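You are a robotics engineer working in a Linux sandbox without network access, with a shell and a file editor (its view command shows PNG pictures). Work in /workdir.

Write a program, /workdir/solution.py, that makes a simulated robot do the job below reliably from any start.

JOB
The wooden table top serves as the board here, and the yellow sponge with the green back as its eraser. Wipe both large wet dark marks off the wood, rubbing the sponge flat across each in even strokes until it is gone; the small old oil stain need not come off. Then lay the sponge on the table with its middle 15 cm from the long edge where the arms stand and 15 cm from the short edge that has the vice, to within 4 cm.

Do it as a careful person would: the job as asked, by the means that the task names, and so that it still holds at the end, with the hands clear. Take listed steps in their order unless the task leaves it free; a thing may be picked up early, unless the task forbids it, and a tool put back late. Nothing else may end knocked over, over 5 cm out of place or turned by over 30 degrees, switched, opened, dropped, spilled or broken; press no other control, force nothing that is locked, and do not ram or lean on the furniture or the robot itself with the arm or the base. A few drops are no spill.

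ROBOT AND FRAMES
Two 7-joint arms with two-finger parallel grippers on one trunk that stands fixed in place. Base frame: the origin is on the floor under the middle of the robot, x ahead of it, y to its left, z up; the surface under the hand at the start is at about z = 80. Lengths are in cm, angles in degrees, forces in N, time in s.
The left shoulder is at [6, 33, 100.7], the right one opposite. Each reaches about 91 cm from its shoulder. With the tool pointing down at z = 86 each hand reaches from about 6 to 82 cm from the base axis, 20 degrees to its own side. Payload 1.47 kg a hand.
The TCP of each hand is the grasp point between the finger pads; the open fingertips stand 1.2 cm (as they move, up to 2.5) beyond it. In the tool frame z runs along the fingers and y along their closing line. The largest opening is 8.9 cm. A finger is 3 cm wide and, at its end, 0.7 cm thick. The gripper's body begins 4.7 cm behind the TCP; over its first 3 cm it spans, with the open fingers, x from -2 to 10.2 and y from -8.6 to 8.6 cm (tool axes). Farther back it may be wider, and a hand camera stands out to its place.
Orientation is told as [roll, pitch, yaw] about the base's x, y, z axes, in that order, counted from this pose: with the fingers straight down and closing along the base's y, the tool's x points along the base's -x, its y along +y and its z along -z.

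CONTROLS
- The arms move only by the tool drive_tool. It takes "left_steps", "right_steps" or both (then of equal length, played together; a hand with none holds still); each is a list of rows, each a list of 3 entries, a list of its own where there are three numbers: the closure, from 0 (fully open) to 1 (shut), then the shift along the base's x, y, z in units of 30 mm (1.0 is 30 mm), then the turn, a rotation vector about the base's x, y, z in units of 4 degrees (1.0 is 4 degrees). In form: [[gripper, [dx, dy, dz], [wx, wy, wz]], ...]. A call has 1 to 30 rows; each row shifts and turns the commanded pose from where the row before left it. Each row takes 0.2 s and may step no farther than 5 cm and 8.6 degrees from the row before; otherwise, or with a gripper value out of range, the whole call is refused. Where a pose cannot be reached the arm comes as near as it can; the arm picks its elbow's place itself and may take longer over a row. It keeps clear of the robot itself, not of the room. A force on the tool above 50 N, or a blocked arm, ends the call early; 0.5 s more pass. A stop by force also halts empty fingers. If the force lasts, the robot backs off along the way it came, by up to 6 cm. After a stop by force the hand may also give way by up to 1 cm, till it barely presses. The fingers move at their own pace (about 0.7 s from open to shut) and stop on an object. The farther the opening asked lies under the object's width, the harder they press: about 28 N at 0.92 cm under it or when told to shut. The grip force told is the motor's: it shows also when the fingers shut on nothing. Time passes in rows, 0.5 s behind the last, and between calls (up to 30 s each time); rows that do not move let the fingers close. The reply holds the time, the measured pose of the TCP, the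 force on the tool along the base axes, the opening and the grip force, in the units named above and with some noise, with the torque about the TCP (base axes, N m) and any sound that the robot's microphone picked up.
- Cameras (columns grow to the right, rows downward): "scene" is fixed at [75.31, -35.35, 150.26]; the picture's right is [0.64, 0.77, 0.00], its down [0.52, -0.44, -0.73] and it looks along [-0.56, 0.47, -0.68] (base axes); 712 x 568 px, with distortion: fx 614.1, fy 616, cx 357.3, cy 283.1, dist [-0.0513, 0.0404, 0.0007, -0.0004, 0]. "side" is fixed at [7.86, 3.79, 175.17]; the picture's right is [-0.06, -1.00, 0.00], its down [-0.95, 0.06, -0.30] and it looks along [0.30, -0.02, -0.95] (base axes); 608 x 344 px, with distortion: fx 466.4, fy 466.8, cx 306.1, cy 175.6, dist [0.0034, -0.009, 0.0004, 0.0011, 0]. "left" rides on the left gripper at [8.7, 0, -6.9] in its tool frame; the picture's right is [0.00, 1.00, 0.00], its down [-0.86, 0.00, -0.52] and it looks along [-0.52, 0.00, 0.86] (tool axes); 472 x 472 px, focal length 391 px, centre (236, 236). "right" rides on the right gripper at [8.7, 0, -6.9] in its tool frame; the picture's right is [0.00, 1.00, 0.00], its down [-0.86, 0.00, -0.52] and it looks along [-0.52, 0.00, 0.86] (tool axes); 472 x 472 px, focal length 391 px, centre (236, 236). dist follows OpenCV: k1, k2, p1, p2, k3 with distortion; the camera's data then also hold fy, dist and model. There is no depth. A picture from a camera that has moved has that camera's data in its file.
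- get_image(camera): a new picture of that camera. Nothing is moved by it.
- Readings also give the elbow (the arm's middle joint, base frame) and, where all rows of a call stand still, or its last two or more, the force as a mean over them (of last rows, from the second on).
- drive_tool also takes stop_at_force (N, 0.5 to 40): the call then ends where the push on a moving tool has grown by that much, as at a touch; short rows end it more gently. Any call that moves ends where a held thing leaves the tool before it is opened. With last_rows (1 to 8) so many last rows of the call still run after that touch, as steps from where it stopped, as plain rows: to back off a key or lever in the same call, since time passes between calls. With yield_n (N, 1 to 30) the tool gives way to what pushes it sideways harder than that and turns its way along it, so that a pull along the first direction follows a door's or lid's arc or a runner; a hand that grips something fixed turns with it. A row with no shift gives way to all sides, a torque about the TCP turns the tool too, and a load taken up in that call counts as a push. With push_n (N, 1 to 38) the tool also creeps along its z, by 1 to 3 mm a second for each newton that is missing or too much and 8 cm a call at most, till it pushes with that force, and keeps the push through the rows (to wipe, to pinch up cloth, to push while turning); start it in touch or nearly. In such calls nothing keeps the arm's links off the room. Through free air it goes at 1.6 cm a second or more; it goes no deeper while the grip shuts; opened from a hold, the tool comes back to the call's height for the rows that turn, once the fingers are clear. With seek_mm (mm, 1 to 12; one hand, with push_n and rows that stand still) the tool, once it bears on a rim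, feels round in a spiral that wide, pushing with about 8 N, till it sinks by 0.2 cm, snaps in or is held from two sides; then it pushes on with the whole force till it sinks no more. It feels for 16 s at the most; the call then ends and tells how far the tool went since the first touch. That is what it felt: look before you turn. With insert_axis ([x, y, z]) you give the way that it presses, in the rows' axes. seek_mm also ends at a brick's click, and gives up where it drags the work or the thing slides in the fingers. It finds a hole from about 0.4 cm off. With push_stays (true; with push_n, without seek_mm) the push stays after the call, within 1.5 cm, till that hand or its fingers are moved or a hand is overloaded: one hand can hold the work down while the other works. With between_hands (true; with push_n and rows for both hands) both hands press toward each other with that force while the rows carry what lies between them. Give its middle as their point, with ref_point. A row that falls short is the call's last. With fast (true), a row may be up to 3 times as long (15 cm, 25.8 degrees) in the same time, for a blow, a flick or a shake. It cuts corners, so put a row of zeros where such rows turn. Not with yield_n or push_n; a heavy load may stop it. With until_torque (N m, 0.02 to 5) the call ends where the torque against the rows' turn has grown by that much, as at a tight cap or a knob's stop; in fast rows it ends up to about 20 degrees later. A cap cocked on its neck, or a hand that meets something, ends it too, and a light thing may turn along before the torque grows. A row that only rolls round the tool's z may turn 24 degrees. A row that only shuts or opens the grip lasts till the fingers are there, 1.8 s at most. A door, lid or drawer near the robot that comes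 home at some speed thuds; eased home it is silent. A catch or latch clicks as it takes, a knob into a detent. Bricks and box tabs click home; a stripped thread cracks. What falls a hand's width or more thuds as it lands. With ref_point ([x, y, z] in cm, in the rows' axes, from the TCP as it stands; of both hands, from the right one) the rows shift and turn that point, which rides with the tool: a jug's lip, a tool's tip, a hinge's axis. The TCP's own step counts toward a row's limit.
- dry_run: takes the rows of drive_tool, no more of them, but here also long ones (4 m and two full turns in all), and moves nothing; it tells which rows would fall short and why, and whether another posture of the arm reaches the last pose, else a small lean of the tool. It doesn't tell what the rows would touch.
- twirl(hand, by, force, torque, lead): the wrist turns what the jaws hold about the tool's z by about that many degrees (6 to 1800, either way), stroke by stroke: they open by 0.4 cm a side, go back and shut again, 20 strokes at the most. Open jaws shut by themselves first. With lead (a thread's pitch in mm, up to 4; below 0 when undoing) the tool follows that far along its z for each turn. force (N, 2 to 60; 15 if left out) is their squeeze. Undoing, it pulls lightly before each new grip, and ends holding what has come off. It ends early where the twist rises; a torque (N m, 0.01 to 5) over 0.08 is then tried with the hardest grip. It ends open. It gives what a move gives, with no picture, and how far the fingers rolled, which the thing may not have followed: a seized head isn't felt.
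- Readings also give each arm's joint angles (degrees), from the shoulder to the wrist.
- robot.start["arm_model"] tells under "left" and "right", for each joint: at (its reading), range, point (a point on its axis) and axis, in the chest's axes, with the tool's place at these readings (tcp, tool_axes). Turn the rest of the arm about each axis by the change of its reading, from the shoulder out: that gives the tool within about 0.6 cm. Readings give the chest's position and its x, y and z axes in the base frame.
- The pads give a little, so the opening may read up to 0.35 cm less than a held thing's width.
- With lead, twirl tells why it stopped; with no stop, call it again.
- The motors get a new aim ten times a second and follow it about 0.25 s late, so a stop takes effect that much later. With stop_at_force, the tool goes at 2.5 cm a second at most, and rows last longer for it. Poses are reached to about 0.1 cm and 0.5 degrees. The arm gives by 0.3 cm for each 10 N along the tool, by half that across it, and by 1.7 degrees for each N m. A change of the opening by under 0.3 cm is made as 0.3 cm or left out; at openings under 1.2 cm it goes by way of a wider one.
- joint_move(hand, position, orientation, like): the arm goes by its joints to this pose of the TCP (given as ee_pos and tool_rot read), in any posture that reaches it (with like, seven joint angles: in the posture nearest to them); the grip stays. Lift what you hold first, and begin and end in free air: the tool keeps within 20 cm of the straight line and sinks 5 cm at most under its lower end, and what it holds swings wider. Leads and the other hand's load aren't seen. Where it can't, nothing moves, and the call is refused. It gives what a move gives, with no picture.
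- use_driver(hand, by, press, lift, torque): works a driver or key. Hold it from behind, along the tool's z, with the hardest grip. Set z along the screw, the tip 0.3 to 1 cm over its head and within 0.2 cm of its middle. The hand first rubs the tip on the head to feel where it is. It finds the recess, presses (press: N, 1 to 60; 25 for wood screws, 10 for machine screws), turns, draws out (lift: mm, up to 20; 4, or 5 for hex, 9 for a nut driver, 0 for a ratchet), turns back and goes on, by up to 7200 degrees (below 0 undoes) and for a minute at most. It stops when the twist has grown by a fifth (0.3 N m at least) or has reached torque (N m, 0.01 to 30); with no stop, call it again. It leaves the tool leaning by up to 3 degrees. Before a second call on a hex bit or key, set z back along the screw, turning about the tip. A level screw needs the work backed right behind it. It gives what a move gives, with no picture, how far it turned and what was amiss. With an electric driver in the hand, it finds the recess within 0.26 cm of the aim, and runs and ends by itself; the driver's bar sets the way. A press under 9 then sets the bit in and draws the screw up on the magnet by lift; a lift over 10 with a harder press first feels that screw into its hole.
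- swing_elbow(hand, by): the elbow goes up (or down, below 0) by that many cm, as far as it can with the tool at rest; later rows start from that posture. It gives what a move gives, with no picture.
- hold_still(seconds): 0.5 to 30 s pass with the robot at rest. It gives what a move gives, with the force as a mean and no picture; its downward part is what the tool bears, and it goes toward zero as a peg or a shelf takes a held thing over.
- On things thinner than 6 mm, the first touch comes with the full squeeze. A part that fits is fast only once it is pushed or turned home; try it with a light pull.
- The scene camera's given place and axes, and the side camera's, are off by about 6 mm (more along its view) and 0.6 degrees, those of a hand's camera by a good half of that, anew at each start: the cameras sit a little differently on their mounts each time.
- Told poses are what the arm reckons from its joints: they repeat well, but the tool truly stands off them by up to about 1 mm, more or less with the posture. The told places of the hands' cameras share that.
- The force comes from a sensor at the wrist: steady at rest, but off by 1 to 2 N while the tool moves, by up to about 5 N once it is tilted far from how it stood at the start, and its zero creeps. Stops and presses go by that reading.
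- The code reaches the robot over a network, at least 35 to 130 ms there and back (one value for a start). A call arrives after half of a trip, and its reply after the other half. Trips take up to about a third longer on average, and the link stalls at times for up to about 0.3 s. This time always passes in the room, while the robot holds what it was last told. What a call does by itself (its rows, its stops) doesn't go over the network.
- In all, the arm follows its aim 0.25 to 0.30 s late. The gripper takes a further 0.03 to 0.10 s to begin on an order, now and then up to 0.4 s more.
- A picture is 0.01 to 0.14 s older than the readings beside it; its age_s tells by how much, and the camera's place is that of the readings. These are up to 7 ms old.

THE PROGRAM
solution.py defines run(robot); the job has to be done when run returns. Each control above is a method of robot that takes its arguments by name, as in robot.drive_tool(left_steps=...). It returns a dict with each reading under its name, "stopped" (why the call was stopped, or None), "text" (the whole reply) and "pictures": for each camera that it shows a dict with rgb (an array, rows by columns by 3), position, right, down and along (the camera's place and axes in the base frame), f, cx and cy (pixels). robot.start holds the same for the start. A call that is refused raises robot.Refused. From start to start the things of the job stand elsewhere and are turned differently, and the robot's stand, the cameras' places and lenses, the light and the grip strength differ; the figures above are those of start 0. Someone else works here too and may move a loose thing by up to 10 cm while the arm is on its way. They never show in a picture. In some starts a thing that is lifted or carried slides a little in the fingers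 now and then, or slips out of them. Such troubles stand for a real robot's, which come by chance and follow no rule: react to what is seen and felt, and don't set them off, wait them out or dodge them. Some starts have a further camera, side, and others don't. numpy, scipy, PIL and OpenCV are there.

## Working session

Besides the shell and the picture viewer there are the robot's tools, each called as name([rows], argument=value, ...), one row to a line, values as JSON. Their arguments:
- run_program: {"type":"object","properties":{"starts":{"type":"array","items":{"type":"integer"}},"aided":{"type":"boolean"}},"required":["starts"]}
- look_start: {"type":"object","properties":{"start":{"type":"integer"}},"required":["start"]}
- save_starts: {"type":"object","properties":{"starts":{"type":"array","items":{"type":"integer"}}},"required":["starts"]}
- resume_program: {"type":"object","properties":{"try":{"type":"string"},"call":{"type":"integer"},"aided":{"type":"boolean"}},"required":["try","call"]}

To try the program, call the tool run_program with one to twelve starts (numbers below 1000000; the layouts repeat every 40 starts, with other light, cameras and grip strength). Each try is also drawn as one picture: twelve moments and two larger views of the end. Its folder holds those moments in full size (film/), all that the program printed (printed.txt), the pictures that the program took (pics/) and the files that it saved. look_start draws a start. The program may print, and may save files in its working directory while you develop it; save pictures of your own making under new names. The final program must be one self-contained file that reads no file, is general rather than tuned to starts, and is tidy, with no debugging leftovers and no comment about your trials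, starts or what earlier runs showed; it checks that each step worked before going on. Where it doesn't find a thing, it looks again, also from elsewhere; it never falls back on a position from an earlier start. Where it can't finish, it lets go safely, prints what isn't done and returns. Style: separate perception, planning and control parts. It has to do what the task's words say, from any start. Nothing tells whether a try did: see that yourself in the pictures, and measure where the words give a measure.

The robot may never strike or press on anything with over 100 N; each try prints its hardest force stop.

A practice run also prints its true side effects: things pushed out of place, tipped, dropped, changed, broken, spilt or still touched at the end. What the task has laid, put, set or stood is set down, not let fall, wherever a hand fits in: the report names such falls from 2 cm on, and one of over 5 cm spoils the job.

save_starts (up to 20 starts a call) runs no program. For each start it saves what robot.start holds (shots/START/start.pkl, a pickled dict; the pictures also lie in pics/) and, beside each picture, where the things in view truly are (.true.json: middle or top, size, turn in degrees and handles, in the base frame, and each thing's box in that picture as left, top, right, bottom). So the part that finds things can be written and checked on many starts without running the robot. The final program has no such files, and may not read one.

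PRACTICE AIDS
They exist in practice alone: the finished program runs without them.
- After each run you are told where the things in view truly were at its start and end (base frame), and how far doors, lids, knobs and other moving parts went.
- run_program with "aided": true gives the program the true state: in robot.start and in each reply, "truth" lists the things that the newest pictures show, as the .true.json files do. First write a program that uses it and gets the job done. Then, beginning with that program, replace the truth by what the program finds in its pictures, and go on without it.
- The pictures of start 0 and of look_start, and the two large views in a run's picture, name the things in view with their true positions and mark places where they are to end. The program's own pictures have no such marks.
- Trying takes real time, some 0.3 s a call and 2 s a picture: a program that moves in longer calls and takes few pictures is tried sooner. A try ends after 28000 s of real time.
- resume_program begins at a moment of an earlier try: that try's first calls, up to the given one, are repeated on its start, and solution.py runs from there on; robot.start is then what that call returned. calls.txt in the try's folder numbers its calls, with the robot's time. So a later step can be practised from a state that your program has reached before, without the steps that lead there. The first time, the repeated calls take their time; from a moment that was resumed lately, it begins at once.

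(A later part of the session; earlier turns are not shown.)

View /workdir/dev/s.png

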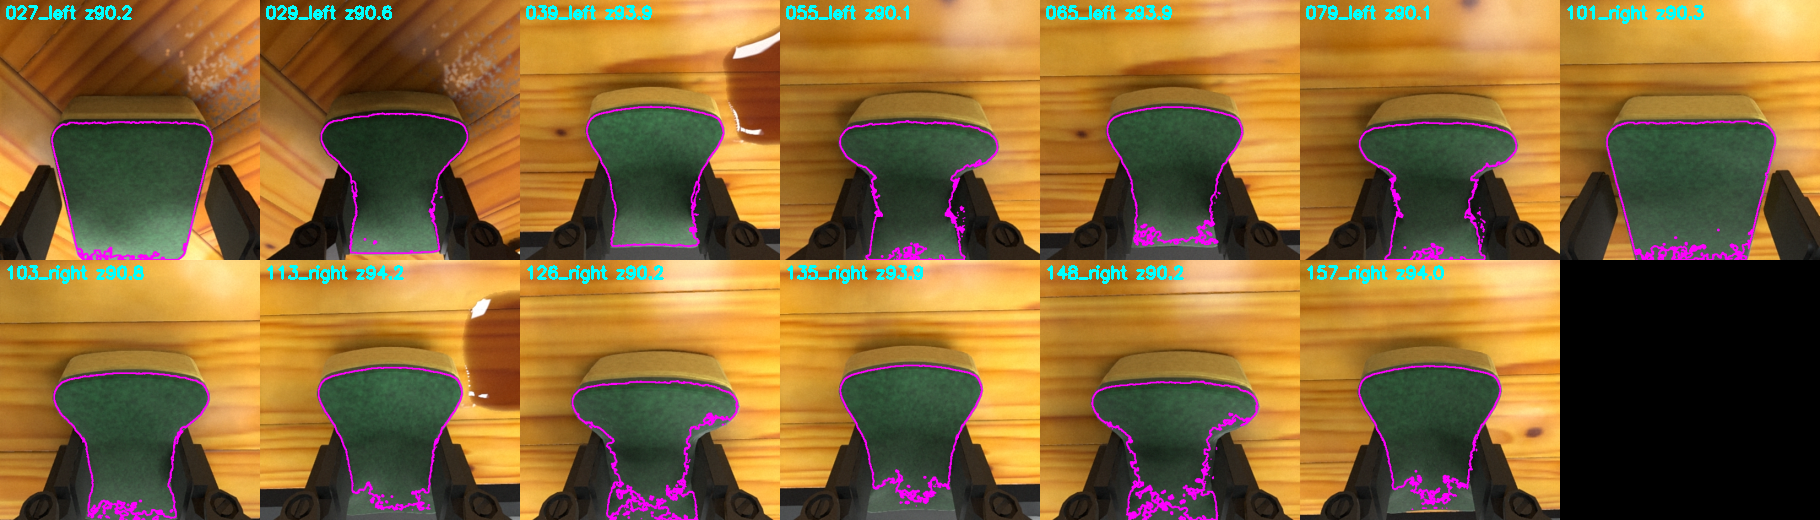

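```bash
cd /workdir && cat -n dev/main.py | sed -n 1,380p
```

```text
     1	"""Wipe two wet marks off a wooden table with a sponge, then lay the sponge near its corner.
     2	
     3	Lengths are in cm, angles in degrees and forces in N, all in the robot's base frame.
     4	"""
     5	import itertools
     6	import math
     7	from dataclasses import dataclass, replace
     8	
     9	import cv2
    10	import numpy as np
    11	from scipy import ndimage
    12	from scipy.spatial.transform import Rotation
    13	
    14	# The job
    15	TABLE_Z = 80.0
    16	SPONGE_LENGTH, SPONGE_WIDTH, SPONGE_HEIGHT = 9.0, 6.0, 3.2
    17	MARK_COUNT = 2
    18	MARK_AREA = (25.0, 300.0)       # cm^2; the oil stain and the knots are smaller
    19	GOAL_FROM_EDGES = 15.0
    20	GOAL_TOLERANCE = 2.0            # half of what the job allows
    21	
    22	# The robot
    23	HANDS = ("left", "right")
    24	SIDE = {"left": 1, "right": -1}
    25	SHOULDER = {hand: np.array([6.0, 33.0 * SIDE[hand], 100.7]) for hand in HANDS}
    26	ARM_REACH = 63.5                # from shoulder to wrist, a little short of straight
    27	WRIST_BEHIND_TCP, WRIST_OFF_AXIS = 24.7, 7.6
    28	MAX_TWIST = 150.0               # of the last joint
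    29	CAMERA_IN_TOOL = np.array([8.7, 0.0, -6.9])
    30	FINGERTIP_DEPTH = 2.3           # beyond the TCP, when shut on the sponge
    31	FINGER_WIDTH = 3.0
    32	FINGERS_DOWN = Rotation.from_matrix(np.diag([-1.0, 1.0, -1.0]))
    33	ROW_SHIFT_UNIT, ROW_TURN_UNIT, ROW_MAX_TURN, ROWS_PER_CALL = 3.0, 4.0, 8.0, 30
    34	
    35	# How the work is done
    36	OPEN, READY, GRIP = 0.0, 0.1, 0.56                      # closures
    37	FREE_STEP, CARRY_STEP, STROKE_STEP, FEEL_STEP = 4.0, 2.0, 1.2, 0.5   # cm a row
    38	HOVER_Z = TABLE_Z + 18.0
    39	LOOK_HEIGHT = 40.0
    40	CARRY_LIFT = 3.6
    41	TOUCH_FORCE, WIPE_FORCE, HOLD_FORCE = 4.0, 8.0, 1.5
    42	MAX_ROUNDS, MAX_TRIES = 6, 8
    43	SURVEYS = (
    44	    {"right": [(46, -22), (70, -12)], "left": [(70, 22), (48, 4), (40, 28)]},
    45	    {"right": [(38, -48), (62, -42), (58, -4), (36, -8)], "left": [(58, 30), (34, 12), (30, 44)]},
    46	)
    47	
    48	
    49	class Trouble(Exception):
    50	    """The job cannot go on."""
    51	
    52	
    53	class BadGrip(Exception):
    54	    """The sponge has slid in the fingers or out of them."""
    55	
    56	
    57	def wrap(angle, period=360.0):
    58	    return (angle + period / 2) % period - period / 2
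    59	
    60	
    61	def heading(angle):
    62	    return np.array([math.cos(math.radians(angle)), math.sin(math.radians(angle))])
    63	
    64	
    65	def angle_of(vector):
    66	    return math.degrees(math.atan2(vector[1], vector[0]))
    67	
    68	
    69	def distance(a, b):
    70	    return float(np.linalg.norm(np.subtract(a, b)))
    71	
    72	
    73	def other(hand):
    74	    return HANDS[1 - HANDS.index(hand)]
    75	
    76	
    77	# ----------------------------------------------------------------------------- perception
    78	# Pictures are laid onto a level plane, so that all of them share one grid of cells.
    79	
    80	CELL = 0.2
    81	GRID = np.stack(np.meshgrid(np.arange(5.0, 100.0, CELL), np.arange(-75.0, 70.0, CELL),
    82	                            indexing="ij"), axis=-1)
    83	
    84	
    85	def cell_of(point):
    86	    index = np.round((np.asarray(point) - GRID[0, 0]) / CELL).astype(int)
    87	    return tuple(np.clip(index, 0, np.array(GRID.shape[:2]) - 1))
    88	
    89	
    90	def area_of(mask):
    91	    return np.count_nonzero(mask) * CELL ** 2
    92	
    93	
    94	def clearance_from(mask):
    95	    """Distance from each cell to the nearest cell of the mask."""
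    96	    cells = cv2.distanceTransform((~mask).astype(np.uint8), cv2.DIST_L2, cv2.DIST_MASK_PRECISE)
    97	    return np.minimum(cells * CELL, 100.0)
    98	
    99	
   100	def grown(mask, by):
   101	    return clearance_from(mask) <= by
   102	
   103	
   104	def thick_parts(mask, width):
   105	    """What is left of the mask without the parts narrower than the width."""
   106	    return grown(~grown(~mask, width / 2), width / 2) & mask
   107	
   108	
   109	def blobs(mask, least_area):
   110	    count, labels, stats, _ = cv2.connectedComponentsWithStats(mask.astype(np.uint8))
   111	    large = [k for k in range(1, count) if stats[k, cv2.CC_STAT_AREA] * CELL ** 2 >= least_area]
   112	    return [labels == k for k in sorted(large, key=lambda k: -stats[k, cv2.CC_STAT_AREA])]
   113	
   114	
   115	def hull_of(mask):
   116	    filled = np.zeros(mask.shape, np.uint8)
   117	    cv2.fillConvexPoly(filled, cv2.convexHull(cv2.findNonZero(mask.astype(np.uint8))), 1)
   118	    return filled > 0
   119	
   120	
   121	def rectangle(centre, yaw, length, width):
   122	    offset = GRID - centre
   123	    return (abs(offset @ heading(yaw)) <= length / 2) & (abs(offset @ heading(yaw + 90)) <= width / 2)
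   124	
   125	
   126	def overlap(a, b):
   127	    return np.count_nonzero(a & b) / max(1, np.count_nonzero(a | b))
   128	
   129	
   130	def project(picture, points):
   131	    """Pixel columns and rows of points, and whether the points lie before the camera."""
   132	    offset = points - np.asarray(picture["position"])
   133	    depth = offset @ np.asarray(picture["along"])
   134	    x, y = (offset @ np.asarray(picture[axis]) / np.maximum(depth, 1.0) for axis in ("right", "down"))
   135	    radius2 = x * x + y * y
   136	    ahead = (depth > 1.0) & (radius2 < 2.0)
   137	    if "dist" in picture:
   138	        k1, k2, p1, p2, k3 = picture["dist"]
   139	        gain = 1 + radius2 * (k1 + radius2 * (k2 + radius2 * k3))
   140	        x, y = (x * gain + 2 * p1 * x * y + p2 * (radius2 + 2 * x * x),
   141	                y * gain + 2 * p2 * x * y + p1 * (radius2 + 2 * y * y))
   142	    return picture["f"] * x + picture["cx"], picture.get("fy", picture["f"]) * y + picture["cy"], ahead
   143	
   144	
   145	def sponge_green(rgb):
   146	    red, green, blue = np.moveaxis(rgb.astype(np.float32), -1, 0)
   147	    return (green > 25) & (red < 0.9 * green) & (blue < 0.82 * green)
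   148	
   149	
   150	class TopView:
   151	    """A picture laid onto the level plane at height z, with its cells sorted by colour."""
   152	
   153	    def __init__(self, picture, z=TABLE_Z, from_hand=True):
   154	        points = np.dstack([GRID, np.full(GRID.shape[:2], z)])
   155	        column, row, ahead = project(picture, points)
   156	        height, width = picture["rgb"].shape[:2]
   157	        self.seen = ahead & (column > 2) & (column < width - 3) & (row > 2) & (row < height - 3)
   158	        if from_hand:
   159	            behind_fingers = (row > 0.62 * height) & (abs(column - width / 2) > 0.25 * width)
   160	            self.seen &= ~behind_fingers
   161	        smooth = cv2.GaussianBlur(picture["rgb"].astype(np.float32), (0, 0), 1.0)
   162	        self.rgb = 1 + cv2.remap(smooth, column.astype(np.float32), row.astype(np.float32),
   163	                                 cv2.INTER_LINEAR)
   164	        red, green, blue = np.moveaxis(self.rgb, -1, 0)
   165	        warm = self.seen & (red > 1.05 * green) & (blue < 0.8 * red) & (red > 45)
   166	        wood_green = np.median(green[warm]) if warm.any() else 255.0
   167	        self.wet = warm & (green < 0.6 * wood_green) & (red > 1.55 * green)
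   168	        self.wood = warm & ~self.wet
   169	        self.glint = self.seen & ~warm & (green > 0.6 * wood_green)
   170	        self.green = self.seen & sponge_green(self.rgb)
   171	        self.vice = self.seen & ~self.green & (red < 0.92 * green) & (blue < 1.05 * green)
   172	
   173	
   174	@dataclass
   175	class Sponge:
   176	    centre: np.ndarray
   177	    yaw: float          # of its length
   178	
   179	    def outline(self):
   180	        return rectangle(self.centre, self.yaw, SPONGE_LENGTH, SPONGE_WIDTH)
   181	
   182	
   183	def sponge_level_view(picture, from_hand=True):
   184	    return TopView(picture, TABLE_Z + SPONGE_HEIGHT, from_hand)
   185	
   186	
   187	def find_sponge(picture, from_hand=True):
   188	    """The sponge, if the picture shows all of its green back; else None."""
   189	    view = sponge_level_view(picture, from_hand)
   190	    best, best_fit = None, 0.78
   191	    for blob in blobs(thick_parts(view.green, 1.0), 30.0):
   192	        points = GRID[blob]
   193	        sponge = Sponge(points.mean(axis=0), angle_of(np.linalg.eigh(np.cov(points.T))[1][:, 1]))
   194	        fit = overlap(blob, sponge.outline())
   195	        if fit > best_fit and view.seen[grown(blob, 0.3)].all():
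   196	            best, best_fit = sponge, fit
   197	    return best
   198	
   199	
   200	def find_green_spot(picture, from_hand=True):
   201	    """The middle of the largest patch that may be a part of the sponge, or None."""
   202	    patches = blobs(thick_parts(sponge_level_view(picture, from_hand).green, 1.0), 4.0)
   203	    return GRID[patches[0]].mean(axis=0) if patches else None
   204	
   205	
   206	def still_in_place(picture, sponge):
   207	    view = sponge_level_view(picture)
   208	    outline = sponge.outline()
   209	    return overlap(view.green & grown(outline, 4.0), outline & view.seen) > 0.75
   210	
   211	
   212	def held_silhouette(picture):
   213	    """The pixels of a hand's picture that show the back of the sponge in its fingers."""
   214	    return sponge_green(cv2.GaussianBlur(picture["rgb"], (0, 0), 2.0))
   215	
   216	
   217	def find_marks(wet, glint, wood):
   218	    """Masks of the large dark patches that have wood all round them, the largest first."""
   219	    marks = []
   220	    bodies = thick_parts(wet, 1.6)
   221	    for patch in blobs(bodies | (glint & grown(bodies, 4.0)), MARK_AREA[0]):
   222	        if area_of(patch & bodies) < 0.3 * area_of(patch):
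   223	            continue
   224	        mark = hull_of(patch)
   225	        mark = hull_of(mark | (wet & grown(mark, 0.6)))
   226	        ring = grown(mark, 2.5) & ~grown(mark, 1.0)
   227	        if area_of(mark) <= MARK_AREA[1] and wood[ring].mean() > 0.65:
   228	            marks.append(mark)
   229	    return marks
   230	
   231	
   232	def find_edge(top, seen, outward):
   233	    """The table's straight edge that faces roughly that way (an axis of the grid), or None.
   234	
   235	    It is told as (inward normal, offset): points p on it have p @ normal == offset.
   236	    """
   237	    beyond = np.roll(seen & ~top, -3 * np.array(outward), axis=(0, 1))
   238	    next_is_top = np.roll(top, -np.array(outward), axis=(0, 1))
   239	    points = GRID[top & beyond & ~next_is_top]
   240	    if len(points) == 0:
   241	        return None
   242	    on_line = np.zeros(len(points), bool)
   243	    for angle in angle_of(outward) + np.arange(-25.0, 25.1, 0.5):
   244	        depth = points @ heading(angle)
   245	        ordered = np.sort(depth)
   246	        first = ordered[np.argmax(np.searchsorted(ordered, ordered + 0.8) - np.arange(len(ordered)))]
   247	        band = (depth >= first) & (depth <= first + 0.8)
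   248	        if band.sum() > on_line.sum():
   249	            on_line = band
   250	    if on_line.sum() * CELL < 15.0:
   251	        return None
   252	    normal = np.linalg.eigh(np.cov(points[on_line].T))[1][:, 0]
   253	    normal = -normal if normal @ outward > 0 else normal
   254	    offset = points[on_line].mean(axis=0) @ normal
   255	    nearly_all_inside = (GRID[top] @ normal > offset - 1.5).mean() > 0.97
   256	    return (normal, offset) if nearly_all_inside else None
   257	
   258	
   259	@dataclass
   260	class Table:
   261	    corner: np.ndarray      # where the robot's edge meets the vice's edge
   262	    inward: np.ndarray      # away from the robot's edge
   263	    along: np.ndarray       # away from the vice's edge
   264	    marks: list             # masks
   265	    free: np.ndarray        # mask of the bare or wet wood that was seen
   266	    clutter: np.ndarray     # mask of the things on the table, but for the sponge
   267	    bulky: np.ndarray       # mask of those that are large enough to stand in a hand's way
   268	
   269	    def point(self, inward, along):
   270	        return self.corner + inward * self.inward + along * self.along
   271	
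   272	
   273	def map_table(views, sponge):
   274	    """The table as the views show it together, or None if its corner is not to be seen."""
   275	    seen, wood, wet, glint, vice = (np.any([getattr(view, kind) for view in views], axis=0)
   276	                                    for kind in ("seen", "wood", "wet", "glint", "vice"))
   277	    tops = blobs(thick_parts(wood | wet, 1.0), 500.0)
   278	    if not tops:
   279	        return None
   280	    top = ndimage.binary_fill_holes(tops[0])
   281	    long_edge = find_edge(top, seen, (-1, 0))
   282	    short_edges = [edge for edge in (find_edge(top, seen, (0, way)) for way in (1, -1))
   283	                   if edge and area_of(vice & (abs(GRID @ edge[0] - edge[1] - 6.0) < 6.0)) > 20.0]
   284	    if long_edge is None or not short_edges:
   285	        return None
   286	    (inward, long_offset), (along, short_offset) = long_edge, short_edges[0]
   287	    corner = np.linalg.solve([inward, along], [long_offset, short_offset])
   288	    inside = ((GRID - corner) @ inward > 1.0) & ((GRID - corner) @ along > 1.0)
   289	
   290	    marks = find_marks(wet & inside, glint & inside & ~wood, wood)[:MARK_COUNT]
   291	    not_clutter = np.any([wood, wet & ~thick_parts(wet, 3.0), *marks], axis=0)
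   292	    if sponge is not None:
   293	        not_clutter |= grown(sponge.outline(), 1.0)
   294	    clutter = thick_parts(seen & inside & ~not_clutter, 0.8)
   295	    return Table(corner, inward, along, marks, seen & inside & ~clutter, clutter,
   296	                 thick_parts(clutter, 6.0))
   297	
   298	
   299	def brightening(earlier, later, reference):
   300	    """Log ratio of two views' brightness, zero on the reference cells, and its sure part.
   301	
   302	    The sure part leaves out what a small shift between the views would explain.
   303	    """
   304	    old, new = (np.log(view.rgb[..., 1]) for view in (earlier, later))
   305	    new = new - np.median((new - old)[reference])
   306	    low, high = ndimage.minimum_filter(old, 3), ndimage.maximum_filter(old, 3)
   307	    return new - old, new - np.clip(new, low, high)
   308	
   309	
   310	def judge_wiping(mark, first, previous, latest):
   311	    """Whether the mark is gone, and a mask of what is still wet in and round it.
   312	
   313	    A mark is gone when nothing dark is left of it, no drop has been pushed out of it, and
   314	    the last round of strokes has made the wood no lighter.
   315	    """
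   316	    common = first.seen & previous.seen & latest.seen
   317	    inside = grown(mark, 0.6) & common
   318	    around = grown(mark, 8.0) & ~inside & common & ~grown(~first.wood, 0.4)
   319	    if area_of(inside) < 0.9 * area_of(mark) or area_of(around) < 20.0:
   320	        return False, np.zeros_like(mark)
   321	    body = thick_parts(latest.wet, 1.8) & inside
   322	    drops = (brightening(first, latest, around)[1] < -0.18) & around
   323	    drops = np.any([np.zeros_like(mark), *blobs(drops, 0.1)], axis=0)
   324	    ratio, sure = brightening(previous, latest, around)
   325	    fading = ratio[inside].mean() > 0.012 or area_of((sure > 0.12) & inside) > 0.1
   326	    return not (body.any() or drops.any() or fading), body | drops
   327	
   328	
   329	# ------------------------------------------------------------------------------- planning
   330	
   331	@dataclass
   332	class Pose:
   333	    """A pose of the TCP: fingers down, turned by yaw, then leant by a level rotation vector."""
   334	    xy: np.ndarray
   335	    z: float
   336	    yaw: float
   337	    lean: tuple = (0.0, 0.0)
   338	
   339	    @property
   340	    def position(self):
   341	        return np.array([*self.xy, self.z])
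   342	
   343	    @property
   344	    def upright(self):
   345	        return math.hypot(*self.lean) < 3.0
   346	
   347	    @property
   348	    def rotation(self):
   349	        return (Rotation.from_rotvec([*self.lean, 0.0], degrees=True)
   350	                * Rotation.from_euler("z", self.yaw, degrees=True) * FINGERS_DOWN)
   351	
   352	    def point(self, in_tool):
   353	        return self.position + self.rotation.apply(in_tool)
   354	
   355	    def at(self, z):
   356	        return replace(self, z=z)
   357	
   358	    def moving(self, in_tool, to):
   359	        """This pose, shifted so that the tool's point comes to that place."""
   360	        position = np.asarray(to) - self.rotation.apply(in_tool)
   361	        return replace(self, xy=position[:2], z=position[2])
   362	
   363	
   364	def bearing(hand, xy):
   365	    return angle_of(xy - SHOULDER[hand][:2])
   366	
   367	
   368	def twist(hand, pose):
   369	    """About where the last joint stands at the pose: zero with the camera facing the shoulder."""
   370	    return wrap(SIDE[hand] * (pose.yaw - bearing(hand, pose.xy)) - 180.0)
   371	
   372	
   373	def reaches(hand, pose):
   374	    axis = pose.rotation.apply([0.0, 0.0, 1.0])
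   375	    to_axis = pose.position - WRIST_BEHIND_TCP * axis - SHOULDER[hand]
   376	    along = to_axis @ axis
   377	    across = distance(to_axis, along * axis) - WRIST_OFF_AXIS
   378	    return 15.0 < math.hypot(along, across) < ARM_REACH and abs(twist(hand, pose)) < MAX_TWIST
   379	
   380	
```

```bash
cd /workdir && cat -n dev/main.py | sed -n 380,760p; cat dev/wrap.py; cat dev/io_.py dev/sheet.py; ls; ls runs
```

```text
   380	
   381	def park_pose(hand):
   382	    xy = SHOULDER[hand][:2] + [20.0, 25.0 * SIDE[hand]]
   383	    return Pose(xy, TABLE_Z + 28.0, bearing(hand, xy) + 180.0)
   384	
   385	
   386	def look_pose(hand, target):
   387	    """A pose that has the target in the part of the hand's picture that the fingers leave free."""
   388	    target = np.asarray(target, float)
   389	    outward = bearing(hand, target)
   390	    tilt = float(np.clip(distance(target, SHOULDER[hand][:2]) - 35.0, 0.0, 45.0))
   391	    camera = target - heading(outward) * LOOK_HEIGHT * math.tan(math.radians(tilt - 20.0))
   392	    pose = Pose(target, 0.0, outward + 180.0, tuple(tilt * heading(outward - 90.0)))
   393	    return pose.moving(CAMERA_IN_TOOL, [*camera, TABLE_Z + LOOK_HEIGHT])
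   394	
   395	
   396	def work_pose(table, xy):
   397	    """The hand at about working height, with the sponge's length across the strokes."""
   398	    return Pose(np.asarray(xy), TABLE_Z + 7.0, angle_of(table.inward) + 180.0)
   399	
   400	
   401	def goal_point(table):
   402	    return table.point(GOAL_FROM_EDGES, GOAL_FROM_EDGES)
   403	
   404	
   405	def plan_grasp(hand, sponge, table, upright_only=False):
   406	    """The best pose for taking the sponge by its long sides, or None if there is none.
   407	
   408	    The hand leans only where it could not reach otherwise, and stays higher where a finger
   409	    comes down over another thing.
   410	    """
   411	    under_fingers = rectangle(sponge.centre, sponge.yaw, FINGER_WIDTH + 1.0, SPONGE_WIDTH + 4.5)
   412	    tip_height = 1.8 if area_of(table.clutter & under_fingers) > 0.3 else 1.1
   413	    room = clearance_from(table.bulky)
   414	    outward = bearing(hand, sponge.centre)
   415	    options = []
   416	    for tilt, yaw in itertools.product((0,) if upright_only else (0, 7, 14, 21, 28),
   417	                                       (sponge.yaw, sponge.yaw + 180.0)):
   418	        pose = Pose(sponge.centre, 0.0, yaw, tuple(tilt * heading(outward - 90.0)))
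   419	        end_dip, side_dip = abs(pose.rotation.as_matrix()[2, :2]) * [FINGER_WIDTH / 2, SPONGE_WIDTH / 2]
   420	        pose = pose.moving([0.0, 0.0, FINGERTIP_DEPTH],
   421	                           [*sponge.centre, TABLE_Z + max(tip_height, 0.6 + end_dip + side_dip)])
   422	        if side_dip < 0.8 and reaches(hand, pose):
   423	            crowding = max(0.0, 5.0 - room[cell_of(pose.point(CAMERA_IN_TOOL)[:2])])
   424	            options.append((100.0 * tilt + 60.0 * crowding + abs(twist(hand, pose)), pose))
   425	    return min(options, key=lambda option: option[0])[1] if options else None
   426	
   427	
   428	def plan_strokes(table, wet, clutter):
   429	    """The turning points of one round: lanes along the grain, each there and back.
   430	
   431	    The lanes overlap by half and run out beyond the mark, less far where a thing is in the way.
   432	    """
   433	    axes = np.array([table.inward, table.along])
   434	    extent = (GRID[wet] - table.corner) @ np.linalg.inv(axes)
   435	    middle, size = (extent.max(axis=0) + extent.min(axis=0)) / 2, np.ptp(extent, axis=0)
   436	    for margin in (3.0, 2.0, 1.0):
   437	        swept = size + [2 * margin, 2 * SPONGE_WIDTH + margin]
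   438	        in_the_way = clutter & rectangle(table.point(*middle), angle_of(table.inward), *(swept + 1.0))
   439	        if area_of(in_the_way) < 0.5:
   440	            break
   441	    span, stroke = np.maximum(swept - [SPONGE_LENGTH, SPONGE_WIDTH], 0.0)
   442	    lanes = np.linspace(-span / 2, span / 2, 1 + math.ceil(span / (SPONGE_LENGTH / 2)))
   443	    return [table.point(*(middle + [lane, end * stroke / 2])) for lane in lanes for end in (-1, 1, -1)]
   444	
   445	
   446	def plan_next(table, marks, holder, sponge):
   447	    """The index of the mark to wipe next (None: lay the sponge down) and the hand to do it.
   448	
   449	    The order is the one in which the sponge changes hands least often.
   450	    """
   451	    def able(points):
   452	        return [hand for hand in HANDS if all(reaches(hand, work_pose(table, p)) for p in points)]
   453	
   454	    first = [holder] if holder else [hand for hand in HANDS if plan_grasp(hand, sponge, table, True)]
   455	    wipers = [able(plan_strokes(table, mark, table.clutter)) for mark in marks]
   456	    layers = able([goal_point(table)])
   457	    plans = []
   458	    for order in itertools.permutations(range(len(marks))):
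   459	        for hands in itertools.product(first or HANDS, *(wipers[k] for k in order), layers):
   460	            changes = sum(a != b for a, b in zip(hands, hands[1:]))
   461	            plans.append((changes, hands[0] != hands[1], order[0] if order else None, hands[1]))
   462	    if not plans:
   463	        raise Trouble("a mark or the sponge's place is out of reach")
   464	    return min(plans, key=lambda plan: plan[:2])[2:]
   465	
   466	
   467	def nearest_cell(mask, xy):
   468	    points = GRID[mask]
   469	    return points[np.argmin(np.linalg.norm(points - xy, axis=1))] if len(points) else None
   470	
   471	
   472	def resting_point(table, marks, near):
   473	    """A bare, dry place that both hands reach with ease."""
   474	    taken = np.any([~table.free, *marks], axis=0)
   475	    easy = np.all([np.linalg.norm(GRID - SHOULDER[hand][:2], axis=-1) < ARM_REACH for hand in HANDS],
   476	                  axis=0)
   477	    point = nearest_cell(easy & ~grown(taken, 7.5) & ~grown(table.bulky, 14.0), near)
   478	    if point is None:
   479	        raise Trouble("there is no free place to rest the sponge")
   480	    return point
   481	
   482	
   483	def turning_point(table, near):
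   484	    """The nearest place where the hand can turn without swinging into something bulky."""
   485	    return nearest_cell((table.free | table.clutter) & ~grown(table.bulky, 13.0), near)
   486	
   487	
   488	def waiting_point(table, hand, mark):
   489	    """Where the hand holds the sponge out of the view while the other hand looks at the mark."""
   490	    aside = GRID[mark].mean(axis=0) + [0.0, 28.0 * SIDE[hand]]
   491	    return table.point(12.0, max(11.0, (aside - table.corner) @ table.along))
   492	
   493	
   494	# -------------------------------------------------------------------------------- control
   495	
   496	class Arm:
   497	    """One arm: its readings, its straight moves, its grip and its camera."""
   498	
   499	    def __init__(self, robot, hand):
   500	        self.robot, self.hand = robot, hand
   501	        self.reply = robot.start
   502	        self.closure = OPEN
   503	
   504	    def reading(self, name):
   505	        return self.reply[f"{self.hand}_{name}"]
   506	
   507	    @property
   508	    def pose(self):
   509	        turn = Rotation.from_euler("xyz", self.reading("tool_rot"), degrees=True)
   510	        up = turn.apply([0.0, 0.0, 1.0])
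   511	        lean = math.degrees(math.acos(min(1.0, up[2]))) * heading(angle_of(up) + 90.0)
   512	        unleant = Rotation.from_rotvec([*-lean, 0.0], degrees=True) * turn
   513	        x, y, z = self.reading("ee_pos")
   514	        return Pose(np.array([x, y]), z, angle_of(unleant.apply([1.0, 0.0, 0.0])), tuple(lean))
   515	
   516	    @property
   517	    def gripping(self):
   518	        return self.reading("grasp_force") > HOLD_FORCE and self.reading("width") > 2.5
   519	
   520	    def picture(self):
   521	        return self.robot.get_image(camera=self.hand)["pictures"][self.hand]
   522	
   523	    def row(self, shift=(0.0, 0.0, 0.0), turn=(0.0, 0.0, 0.0)):
   524	        return [self.closure, [float(v) / ROW_SHIFT_UNIT for v in shift],
   525	                [float(v) / ROW_TURN_UNIT for v in turn]]
   526	
   527	    def drive(self, rows, **options):
   528	        """Play the rows; False if they were stopped."""
   529	        for first in range(0, len(rows), ROWS_PER_CALL):
   530	            steps = {f"{self.hand}_steps": rows[first:first + ROWS_PER_CALL]}
   531	            self.reply = self.robot.drive_tool(**steps, **options)
   532	            if self.reply["stopped"]:
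   533	                return False
   534	        return True
   535	
   536	    def rows_to(self, target, step):
   537	        """Rows along the straight line, turning the way round that keeps the wrist in range."""
   538	        start, hand = self.pose, self.hand
   539	        joint = self.reading("joint angles")[-1]
   540	        start_twist = joint + wrap(twist(hand, start) - joint)
   541	        turn = (SIDE[hand] * (twist(hand, target) - start_twist)
   542	                + wrap(bearing(hand, target.xy) - bearing(hand, start.xy)))
   543	        shift, tilt = target.position - start.position, np.subtract(target.lean, start.lean)
   544	        count = max(1, math.ceil(np.linalg.norm(shift) / step),
   545	                    math.ceil(math.hypot(turn, *tilt) / ROW_MAX_TURN))
   546	        rotations = [replace(start, yaw=start.yaw + part * turn, lean=start.lean + part * tilt).rotation
   547	                     for part in np.linspace(0.0, 1.0, count + 1)]
   548	        return [self.row(shift / count, (b * a.inv()).as_rotvec(degrees=True))
   549	                for a, b in zip(rotations, rotations[1:])]
   550	
   551	    def is_at(self, target):
   552	        pose = self.pose
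   553	        return (distance(pose.position, target.position) < 0.6
   554	                and math.degrees((pose.rotation * target.rotation.inv()).magnitude()) < 1.5)
   555	
   556	    def move(self, target, step=FREE_STEP):
   557	        """Go to the pose; False if the arm was stopped or does not get there."""
   558	        for _ in range(3):
   559	            if self.is_at(target):
   560	                break
   561	            if not self.drive(self.rows_to(target, step)):
   562	                return False
   563	        return self.is_at(target)
   564	
   565	    def feel_down(self, target):
   566	        """Go down slowly to the pose; False if something was touched before it."""
   567	        return self.drive(self.rows_to(target, FEEL_STEP), stop_at_force=TOUCH_FORCE)
   568	
   569	    def rise(self):
   570	        """Bring the empty hand straight up, clear of all that is on the table."""
   571	        pose = self.pose
   572	        if pose.z < HOVER_Z - 1.0:
   573	            self.move(pose.at(HOVER_Z))
   574	
   575	    def travel(self, target):
   576	        """Bring the empty hand to a pose high over the table."""
   577	        for _ in range(2):
   578	            self.rise()
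   579	            self.move(target)
   580	            if distance(self.pose.position, target.position) < 3.0:
   581	                return
   582	        raise Trouble(f"the {self.hand} hand does not get where it has to go")
   583	
   584	    def set_fingers(self, closure):
   585	        self.closure = closure
   586	        self.drive([self.row()])
   587	
   588	    def press(self):
   589	        return self.drive([self.row()] * 8, push_n=WIPE_FORCE)
   590	
   591	    def stroke(self, shift):
   592	        count = max(1, math.ceil(np.linalg.norm(shift) / STROKE_STEP))
   593	        return self.drive([self.row([*shift / count, 0.0])] * count, push_n=WIPE_FORCE)
   594	
   595	
   596	class Job:
   597	    """The steps of the job, each checked before the next."""
   598	
   599	    def __init__(self, robot):
   600	        self.robot = robot
   601	        self.arms = {hand: Arm(robot, hand) for hand in HANDS}
   602	        self.table = None
   603	        self.sponge = None          # where it was last seen or let go
   604	        self.holder = None          # the hand that has it,
   605	        self.grasp = None           # the pose in which that hand took it,
   606	        self.silhouette = None      # and how it then looked in the hand's picture
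   607	        self.marks = []             # those still to be wiped
   608	        self.stubborn = 0           # marks that were wiped and are not surely gone
   609	        self.laid = False
   610	
   611	    # Looking
   612	
   613	    def park(self, hand):
   614	        self.arms[hand].travel(park_pose(hand))
   615	
   616	    def look_at(self, hand, target):
   617	        if self.holder != other(hand):
   618	            self.park(other(hand))
   619	        self.arms[hand].travel(look_pose(hand, target))
   620	        return self.arms[hand].picture()
   621	
   622	    def fixed_pictures(self):
   623	        return [self.robot.get_image(camera=camera)["pictures"][camera]
   624	                for camera in self.robot.start["pictures"] if camera not in HANDS]
   625	
   626	    def survey(self):
   627	        """Map the table and its marks, with more views if the first do not show them all."""
   628	        views = []
   629	        for targets in SURVEYS:
   630	            for hand, points in targets.items():
   631	                for point in points:
   632	                    picture = self.look_at(hand, point)
   633	                    views.append(TopView(picture))
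   634	                    self.sponge = find_sponge(picture) or self.sponge
   635	            self.table = map_table(views, self.sponge)
   636	            if self.table and len(self.table.marks) == MARK_COUNT:
   637	                self.marks = list(self.table.marks)
   638	                return
   639	        raise Trouble("the wet marks were not both found" if self.table
   640	                      else "the table's corner was not found")
   641	
   642	    def sponge_hints(self):
   643	        """Places to look for the sponge, the likeliest first."""
   644	        if self.sponge is not None:
   645	            yield self.sponge.centre
   646	        for hand in HANDS:
   647	            self.park(hand)
   648	        for picture in self.fixed_pictures():
   649	            sponge = find_sponge(picture, from_hand=False)
   650	            yield sponge.centre if sponge else find_green_spot(picture, from_hand=False)
   651	        for targets in SURVEYS:
   652	            yield from itertools.chain(*targets.values())
   653	
   654	    def search_sponge(self):
   655	        for hint in self.sponge_hints():
   656	            for _ in range(2):
   657	                if hint is None:
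   658	                    break
   659	                picture = self.look_at("left" if hint[1] > 0 else "right", hint)
   660	                sponge = find_sponge(picture)
   661	                if sponge is not None:
   662	                    self.sponge = sponge
   663	                    return
   664	                hint = find_green_spot(picture)
   665	        raise Trouble("the sponge was not found lying with its green back up")
   666	
   667	    # Handling the sponge
   668	
   669	    def pick_up(self, hand):
   670	        """Try once to take the sponge, looking again at each stage of the way down."""
   671	        arm = self.arms[hand]
   672	        self.park(other(hand))
   673	        arm.closure = READY
   674	        arm.travel(plan_grasp(hand, self.sponge, self.table).at(HOVER_Z))
   675	        sponge = find_sponge(arm.picture())
   676	        if sponge is None:
   677	            return self.search_sponge()
   678	        moved = distance(sponge.centre, self.sponge.centre) > 2.5
   679	        self.sponge = sponge
   680	        grasp = plan_grasp(hand, sponge, self.table)
   681	        if moved or grasp is None:
   682	            return
   683	        arrived = (arm.move(grasp.at(HOVER_Z - 3.0)) and arm.move(grasp.at(TABLE_Z + 11.0), CARRY_STEP)
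   684	                   and still_in_place(arm.picture(), sponge)
   685	                   and arm.feel_down(grasp) and still_in_place(arm.picture(), sponge))
   686	        if not arrived:
   687	            return arm.rise()
   688	        arm.set_fingers(GRIP)
   689	        self.holder, self.grasp, self.silhouette = hand, grasp, held_silhouette(arm.picture())
   690	        self.lift()
   691	
   692	    def check_grip(self, by_sight=True):
   693	        arm = self.arms[self.holder]
   694	        if not arm.gripping or by_sight and overlap(held_silhouette(arm.picture()), self.silhouette) < 0.75:
   695	            raise BadGrip
   696	
   697	    def move_sponge(self, pose):
   698	        arm = self.arms[self.holder]
   699	        arrived = arm.move(pose.at(self.grasp.z + CARRY_LIFT), CARRY_STEP)
   700	        if not arm.gripping or not arrived and arm.reply["stopped"]:
   701	            raise BadGrip
   702	
   703	    def lift(self):
   704	        self.move_sponge(self.arms[self.holder].pose)
   705	
   706	    def carry_to(self, xy):
   707	        """Carry the sponge low over the table to the place, as level as it was taken."""
   708	        start = self.arms[self.holder].pose
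   709	        clear = turning_point(self.table, start.xy)
   710	        if clear is not None and distance(clear, start.xy) > 1.0:
   711	            self.move_sponge(replace(start, xy=clear))
   712	        if self.grasp.upright:
   713	            return self.move_sponge(work_pose(self.table, xy))
   714	        swing = bearing(self.holder, xy) - bearing(self.holder, self.grasp.xy)
   715	        lean = math.hypot(*self.grasp.lean) * heading(angle_of(self.grasp.lean) + swing)
   716	        self.move_sponge(Pose(xy, start.z, self.grasp.yaw + swing, tuple(lean)))
   717	
   718	    def touch_down(self):
   719	        arm = self.arms[self.holder]
   720	        arm.feel_down(arm.pose.at(self.grasp.z + 0.4))
   721	
   722	    def let_go(self):
   723	        """Set the sponge down where the hand is, if it still has it, and take the hand away."""
   724	        arm = self.arms[self.holder]
   725	        if arm.gripping:
   726	            self.touch_down()
   727	        arm.set_fingers(READY)
   728	        pose = arm.pose
   729	        self.holder, self.sponge = None, Sponge(pose.xy, pose.yaw)
   730	        arm.rise()
   731	
   732	    def rest_sponge(self):
   733	        """Set the sponge down on dry wood, to be taken anew by either hand."""
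   734	        arm = self.arms[self.holder]
   735	        try:
   736	            self.lift()
   737	            self.carry_to(resting_point(self.table, self.marks, arm.pose.xy))
   738	        except BadGrip:
   739	            pass
   740	        self.let_go()
   741	
   742	    def take(self, hand):
   743	        """Go one step toward having the sponge flat in that hand; True once it is there."""
   744	        if self.holder == hand and self.grasp.upright:
   745	            return True
   746	        if self.holder:
   747	            self.rest_sponge()
   748	            return False
   749	        for upright_only, picker in itertools.product((True, False), (hand, other(hand))):
   750	            if plan_grasp(picker, self.sponge, self.table, upright_only):
   751	                self.pick_up(picker)
   752	                return False
   753	        raise Trouble("the sponge is out of reach")
   754	
   755	    # Wiping and laying down
   756	
   757	    def inspect(self, mark):
   758	        """A view of the mark by the free hand, with the sponge held out of the way."""
   759	        self.carry_to(waiting_point(self.table, self.holder, mark))
   760	        observer = other(self.holder)

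# ---- development wrapper
_LOG=open('log.txt','w'); _T=[0]
def _log(*a): print('%6.1f'%_T[0],*a,file=_LOG,flush=True)
def _fmt(v):
    if isinstance(v,Pose): return 'P(%.1f,%.1f,%.1f y%.0f l%.0f)'%(*v.xy,v.z,v.yaw,math.hypot(*v.lean))
    if isinstance(v,Sponge): return 'S(%.1f,%.1f y%.0f)'%(*v.centre,v.yaw)
    if isinstance(v,np.ndarray): return 'mask%.1f'%area_of(v) if v.dtype==bool and v.size>100 else str(np.round(v,1))
    if isinstance(v,(tuple,list)): return '('+' '.join(map(_fmt,v[:3]))+')'
    if isinstance(v,float): return '%.2f'%v
    return str(v) if isinstance(v,(str,int,bool,np.bool_,type(None))) else '.'
def _trace(owner,name,before=False):
    f=owner[name] if isinstance(owner,dict) else getattr(owner,name)
    def g(*a,**k):
        if before: _log('>',name,*[x for x in map(_fmt,a) if x!='.'])
        try: r=f(*a,**k)
        except Exception as e:
            _log('!',name,repr(e)); raise
        if not before: _log('=',name,_fmt(r))
        return r
    owner.__setitem__(name,g) if isinstance(owner,dict) else setattr(owner,name,g)
for _n in ('find_sponge','still_in_place','judge_wiping','plan_next'): _trace(globals(),_n)
for _n in ('survey','search_sponge','pick_up','let_go','rest_sponge','inspect','rub','wipe','lay','withdraw'): _trace(Job,_n,True)
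_drive=Arm.drive
def _d(self,rows,**o):
    r=_drive(self,rows,**o);_T[0]=self.reply['t']
    _log('   ',self.hand[0],len(rows),''.join(k[0] for k in o),_fmt(self.pose),'F',self.reading('force'),'w',self.reading('width'),self.reading('grasp_force'),'j7',self.reading('joint angles')[6],(self.reply['stopped'] or '')[:150],*[l for l in self.reply['text'].split('\n') if 'sound' in l or 'short' in l or 'heard' in l]);return r
Arm.drive=_d
_ov=overlap
def overlap(a,b):
    r=_ov(a,b)
    if a.shape==(472,472): _log('silhouette %.2f'%r)
    return r
_run=run
def run(robot):
    _run(robot)
    robot.get_image(camera='scene')
import glob,json,cv2,numpy as np
def pics(run,cam='*',skip0=True):
    out=[]
    for f in sorted(glob.glob(f'/workdir/runs/{run}/pics/*_{cam}.png')):
        if skip0 and '/000_' in f: continue
        p=json.load(open(f[:-4]+'.json')); p={k:(np.array(v,float) if isinstance(v,list) else v) for k,v in p.items()}
        p['rgb']=cv2.imread(f)[:,:,::-1].copy(); p['name']=f.split('/')[-1][:-4]; out.append(p)
    return out
import sys,cv2,numpy as np
def sheet(files,out,w=472,h=472,cols=4):
    ims=[]
    for f in files:
        im=cv2.imread(f) if isinstance(f,str) else f[1][:,:,::-1].copy()
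        name=f if isinstance(f,str) else f[0]
        sc=min(w/im.shape[1],h/im.shape[0]); im=cv2.resize(im,None,fx=sc,fy=sc,interpolation=cv2.INTER_AREA)
        t=np.zeros((h,w,3),np.uint8); t[:im.shape[0],:im.shape[1]]=im[:h,:w]
        cv2.putText(t,name.split('/')[-1],(5,18),0,0.55,(255,255,0),2); ims.append(t)
    while len(ims)%cols: ims.append(np.zeros_like(ims[0]))
    cv2.imwrite(out,np.vstack([np.hstack(ims[k:k+cols]) for k in range(0,len(ims),cols)]))
if __name__=='__main__': sheet(sys.argv[1:],'/workdir/dev/s.png')
dev
pics
runs
shots
solution.py
start0
002_start0
003_start0
004_start40
004_start41
004_start42
004_start43
004_start44
004_start45
004_start46
004_start47
004_start48
004_start49
004_start51
004_start57
005_start0
005_start1
005_start8
```

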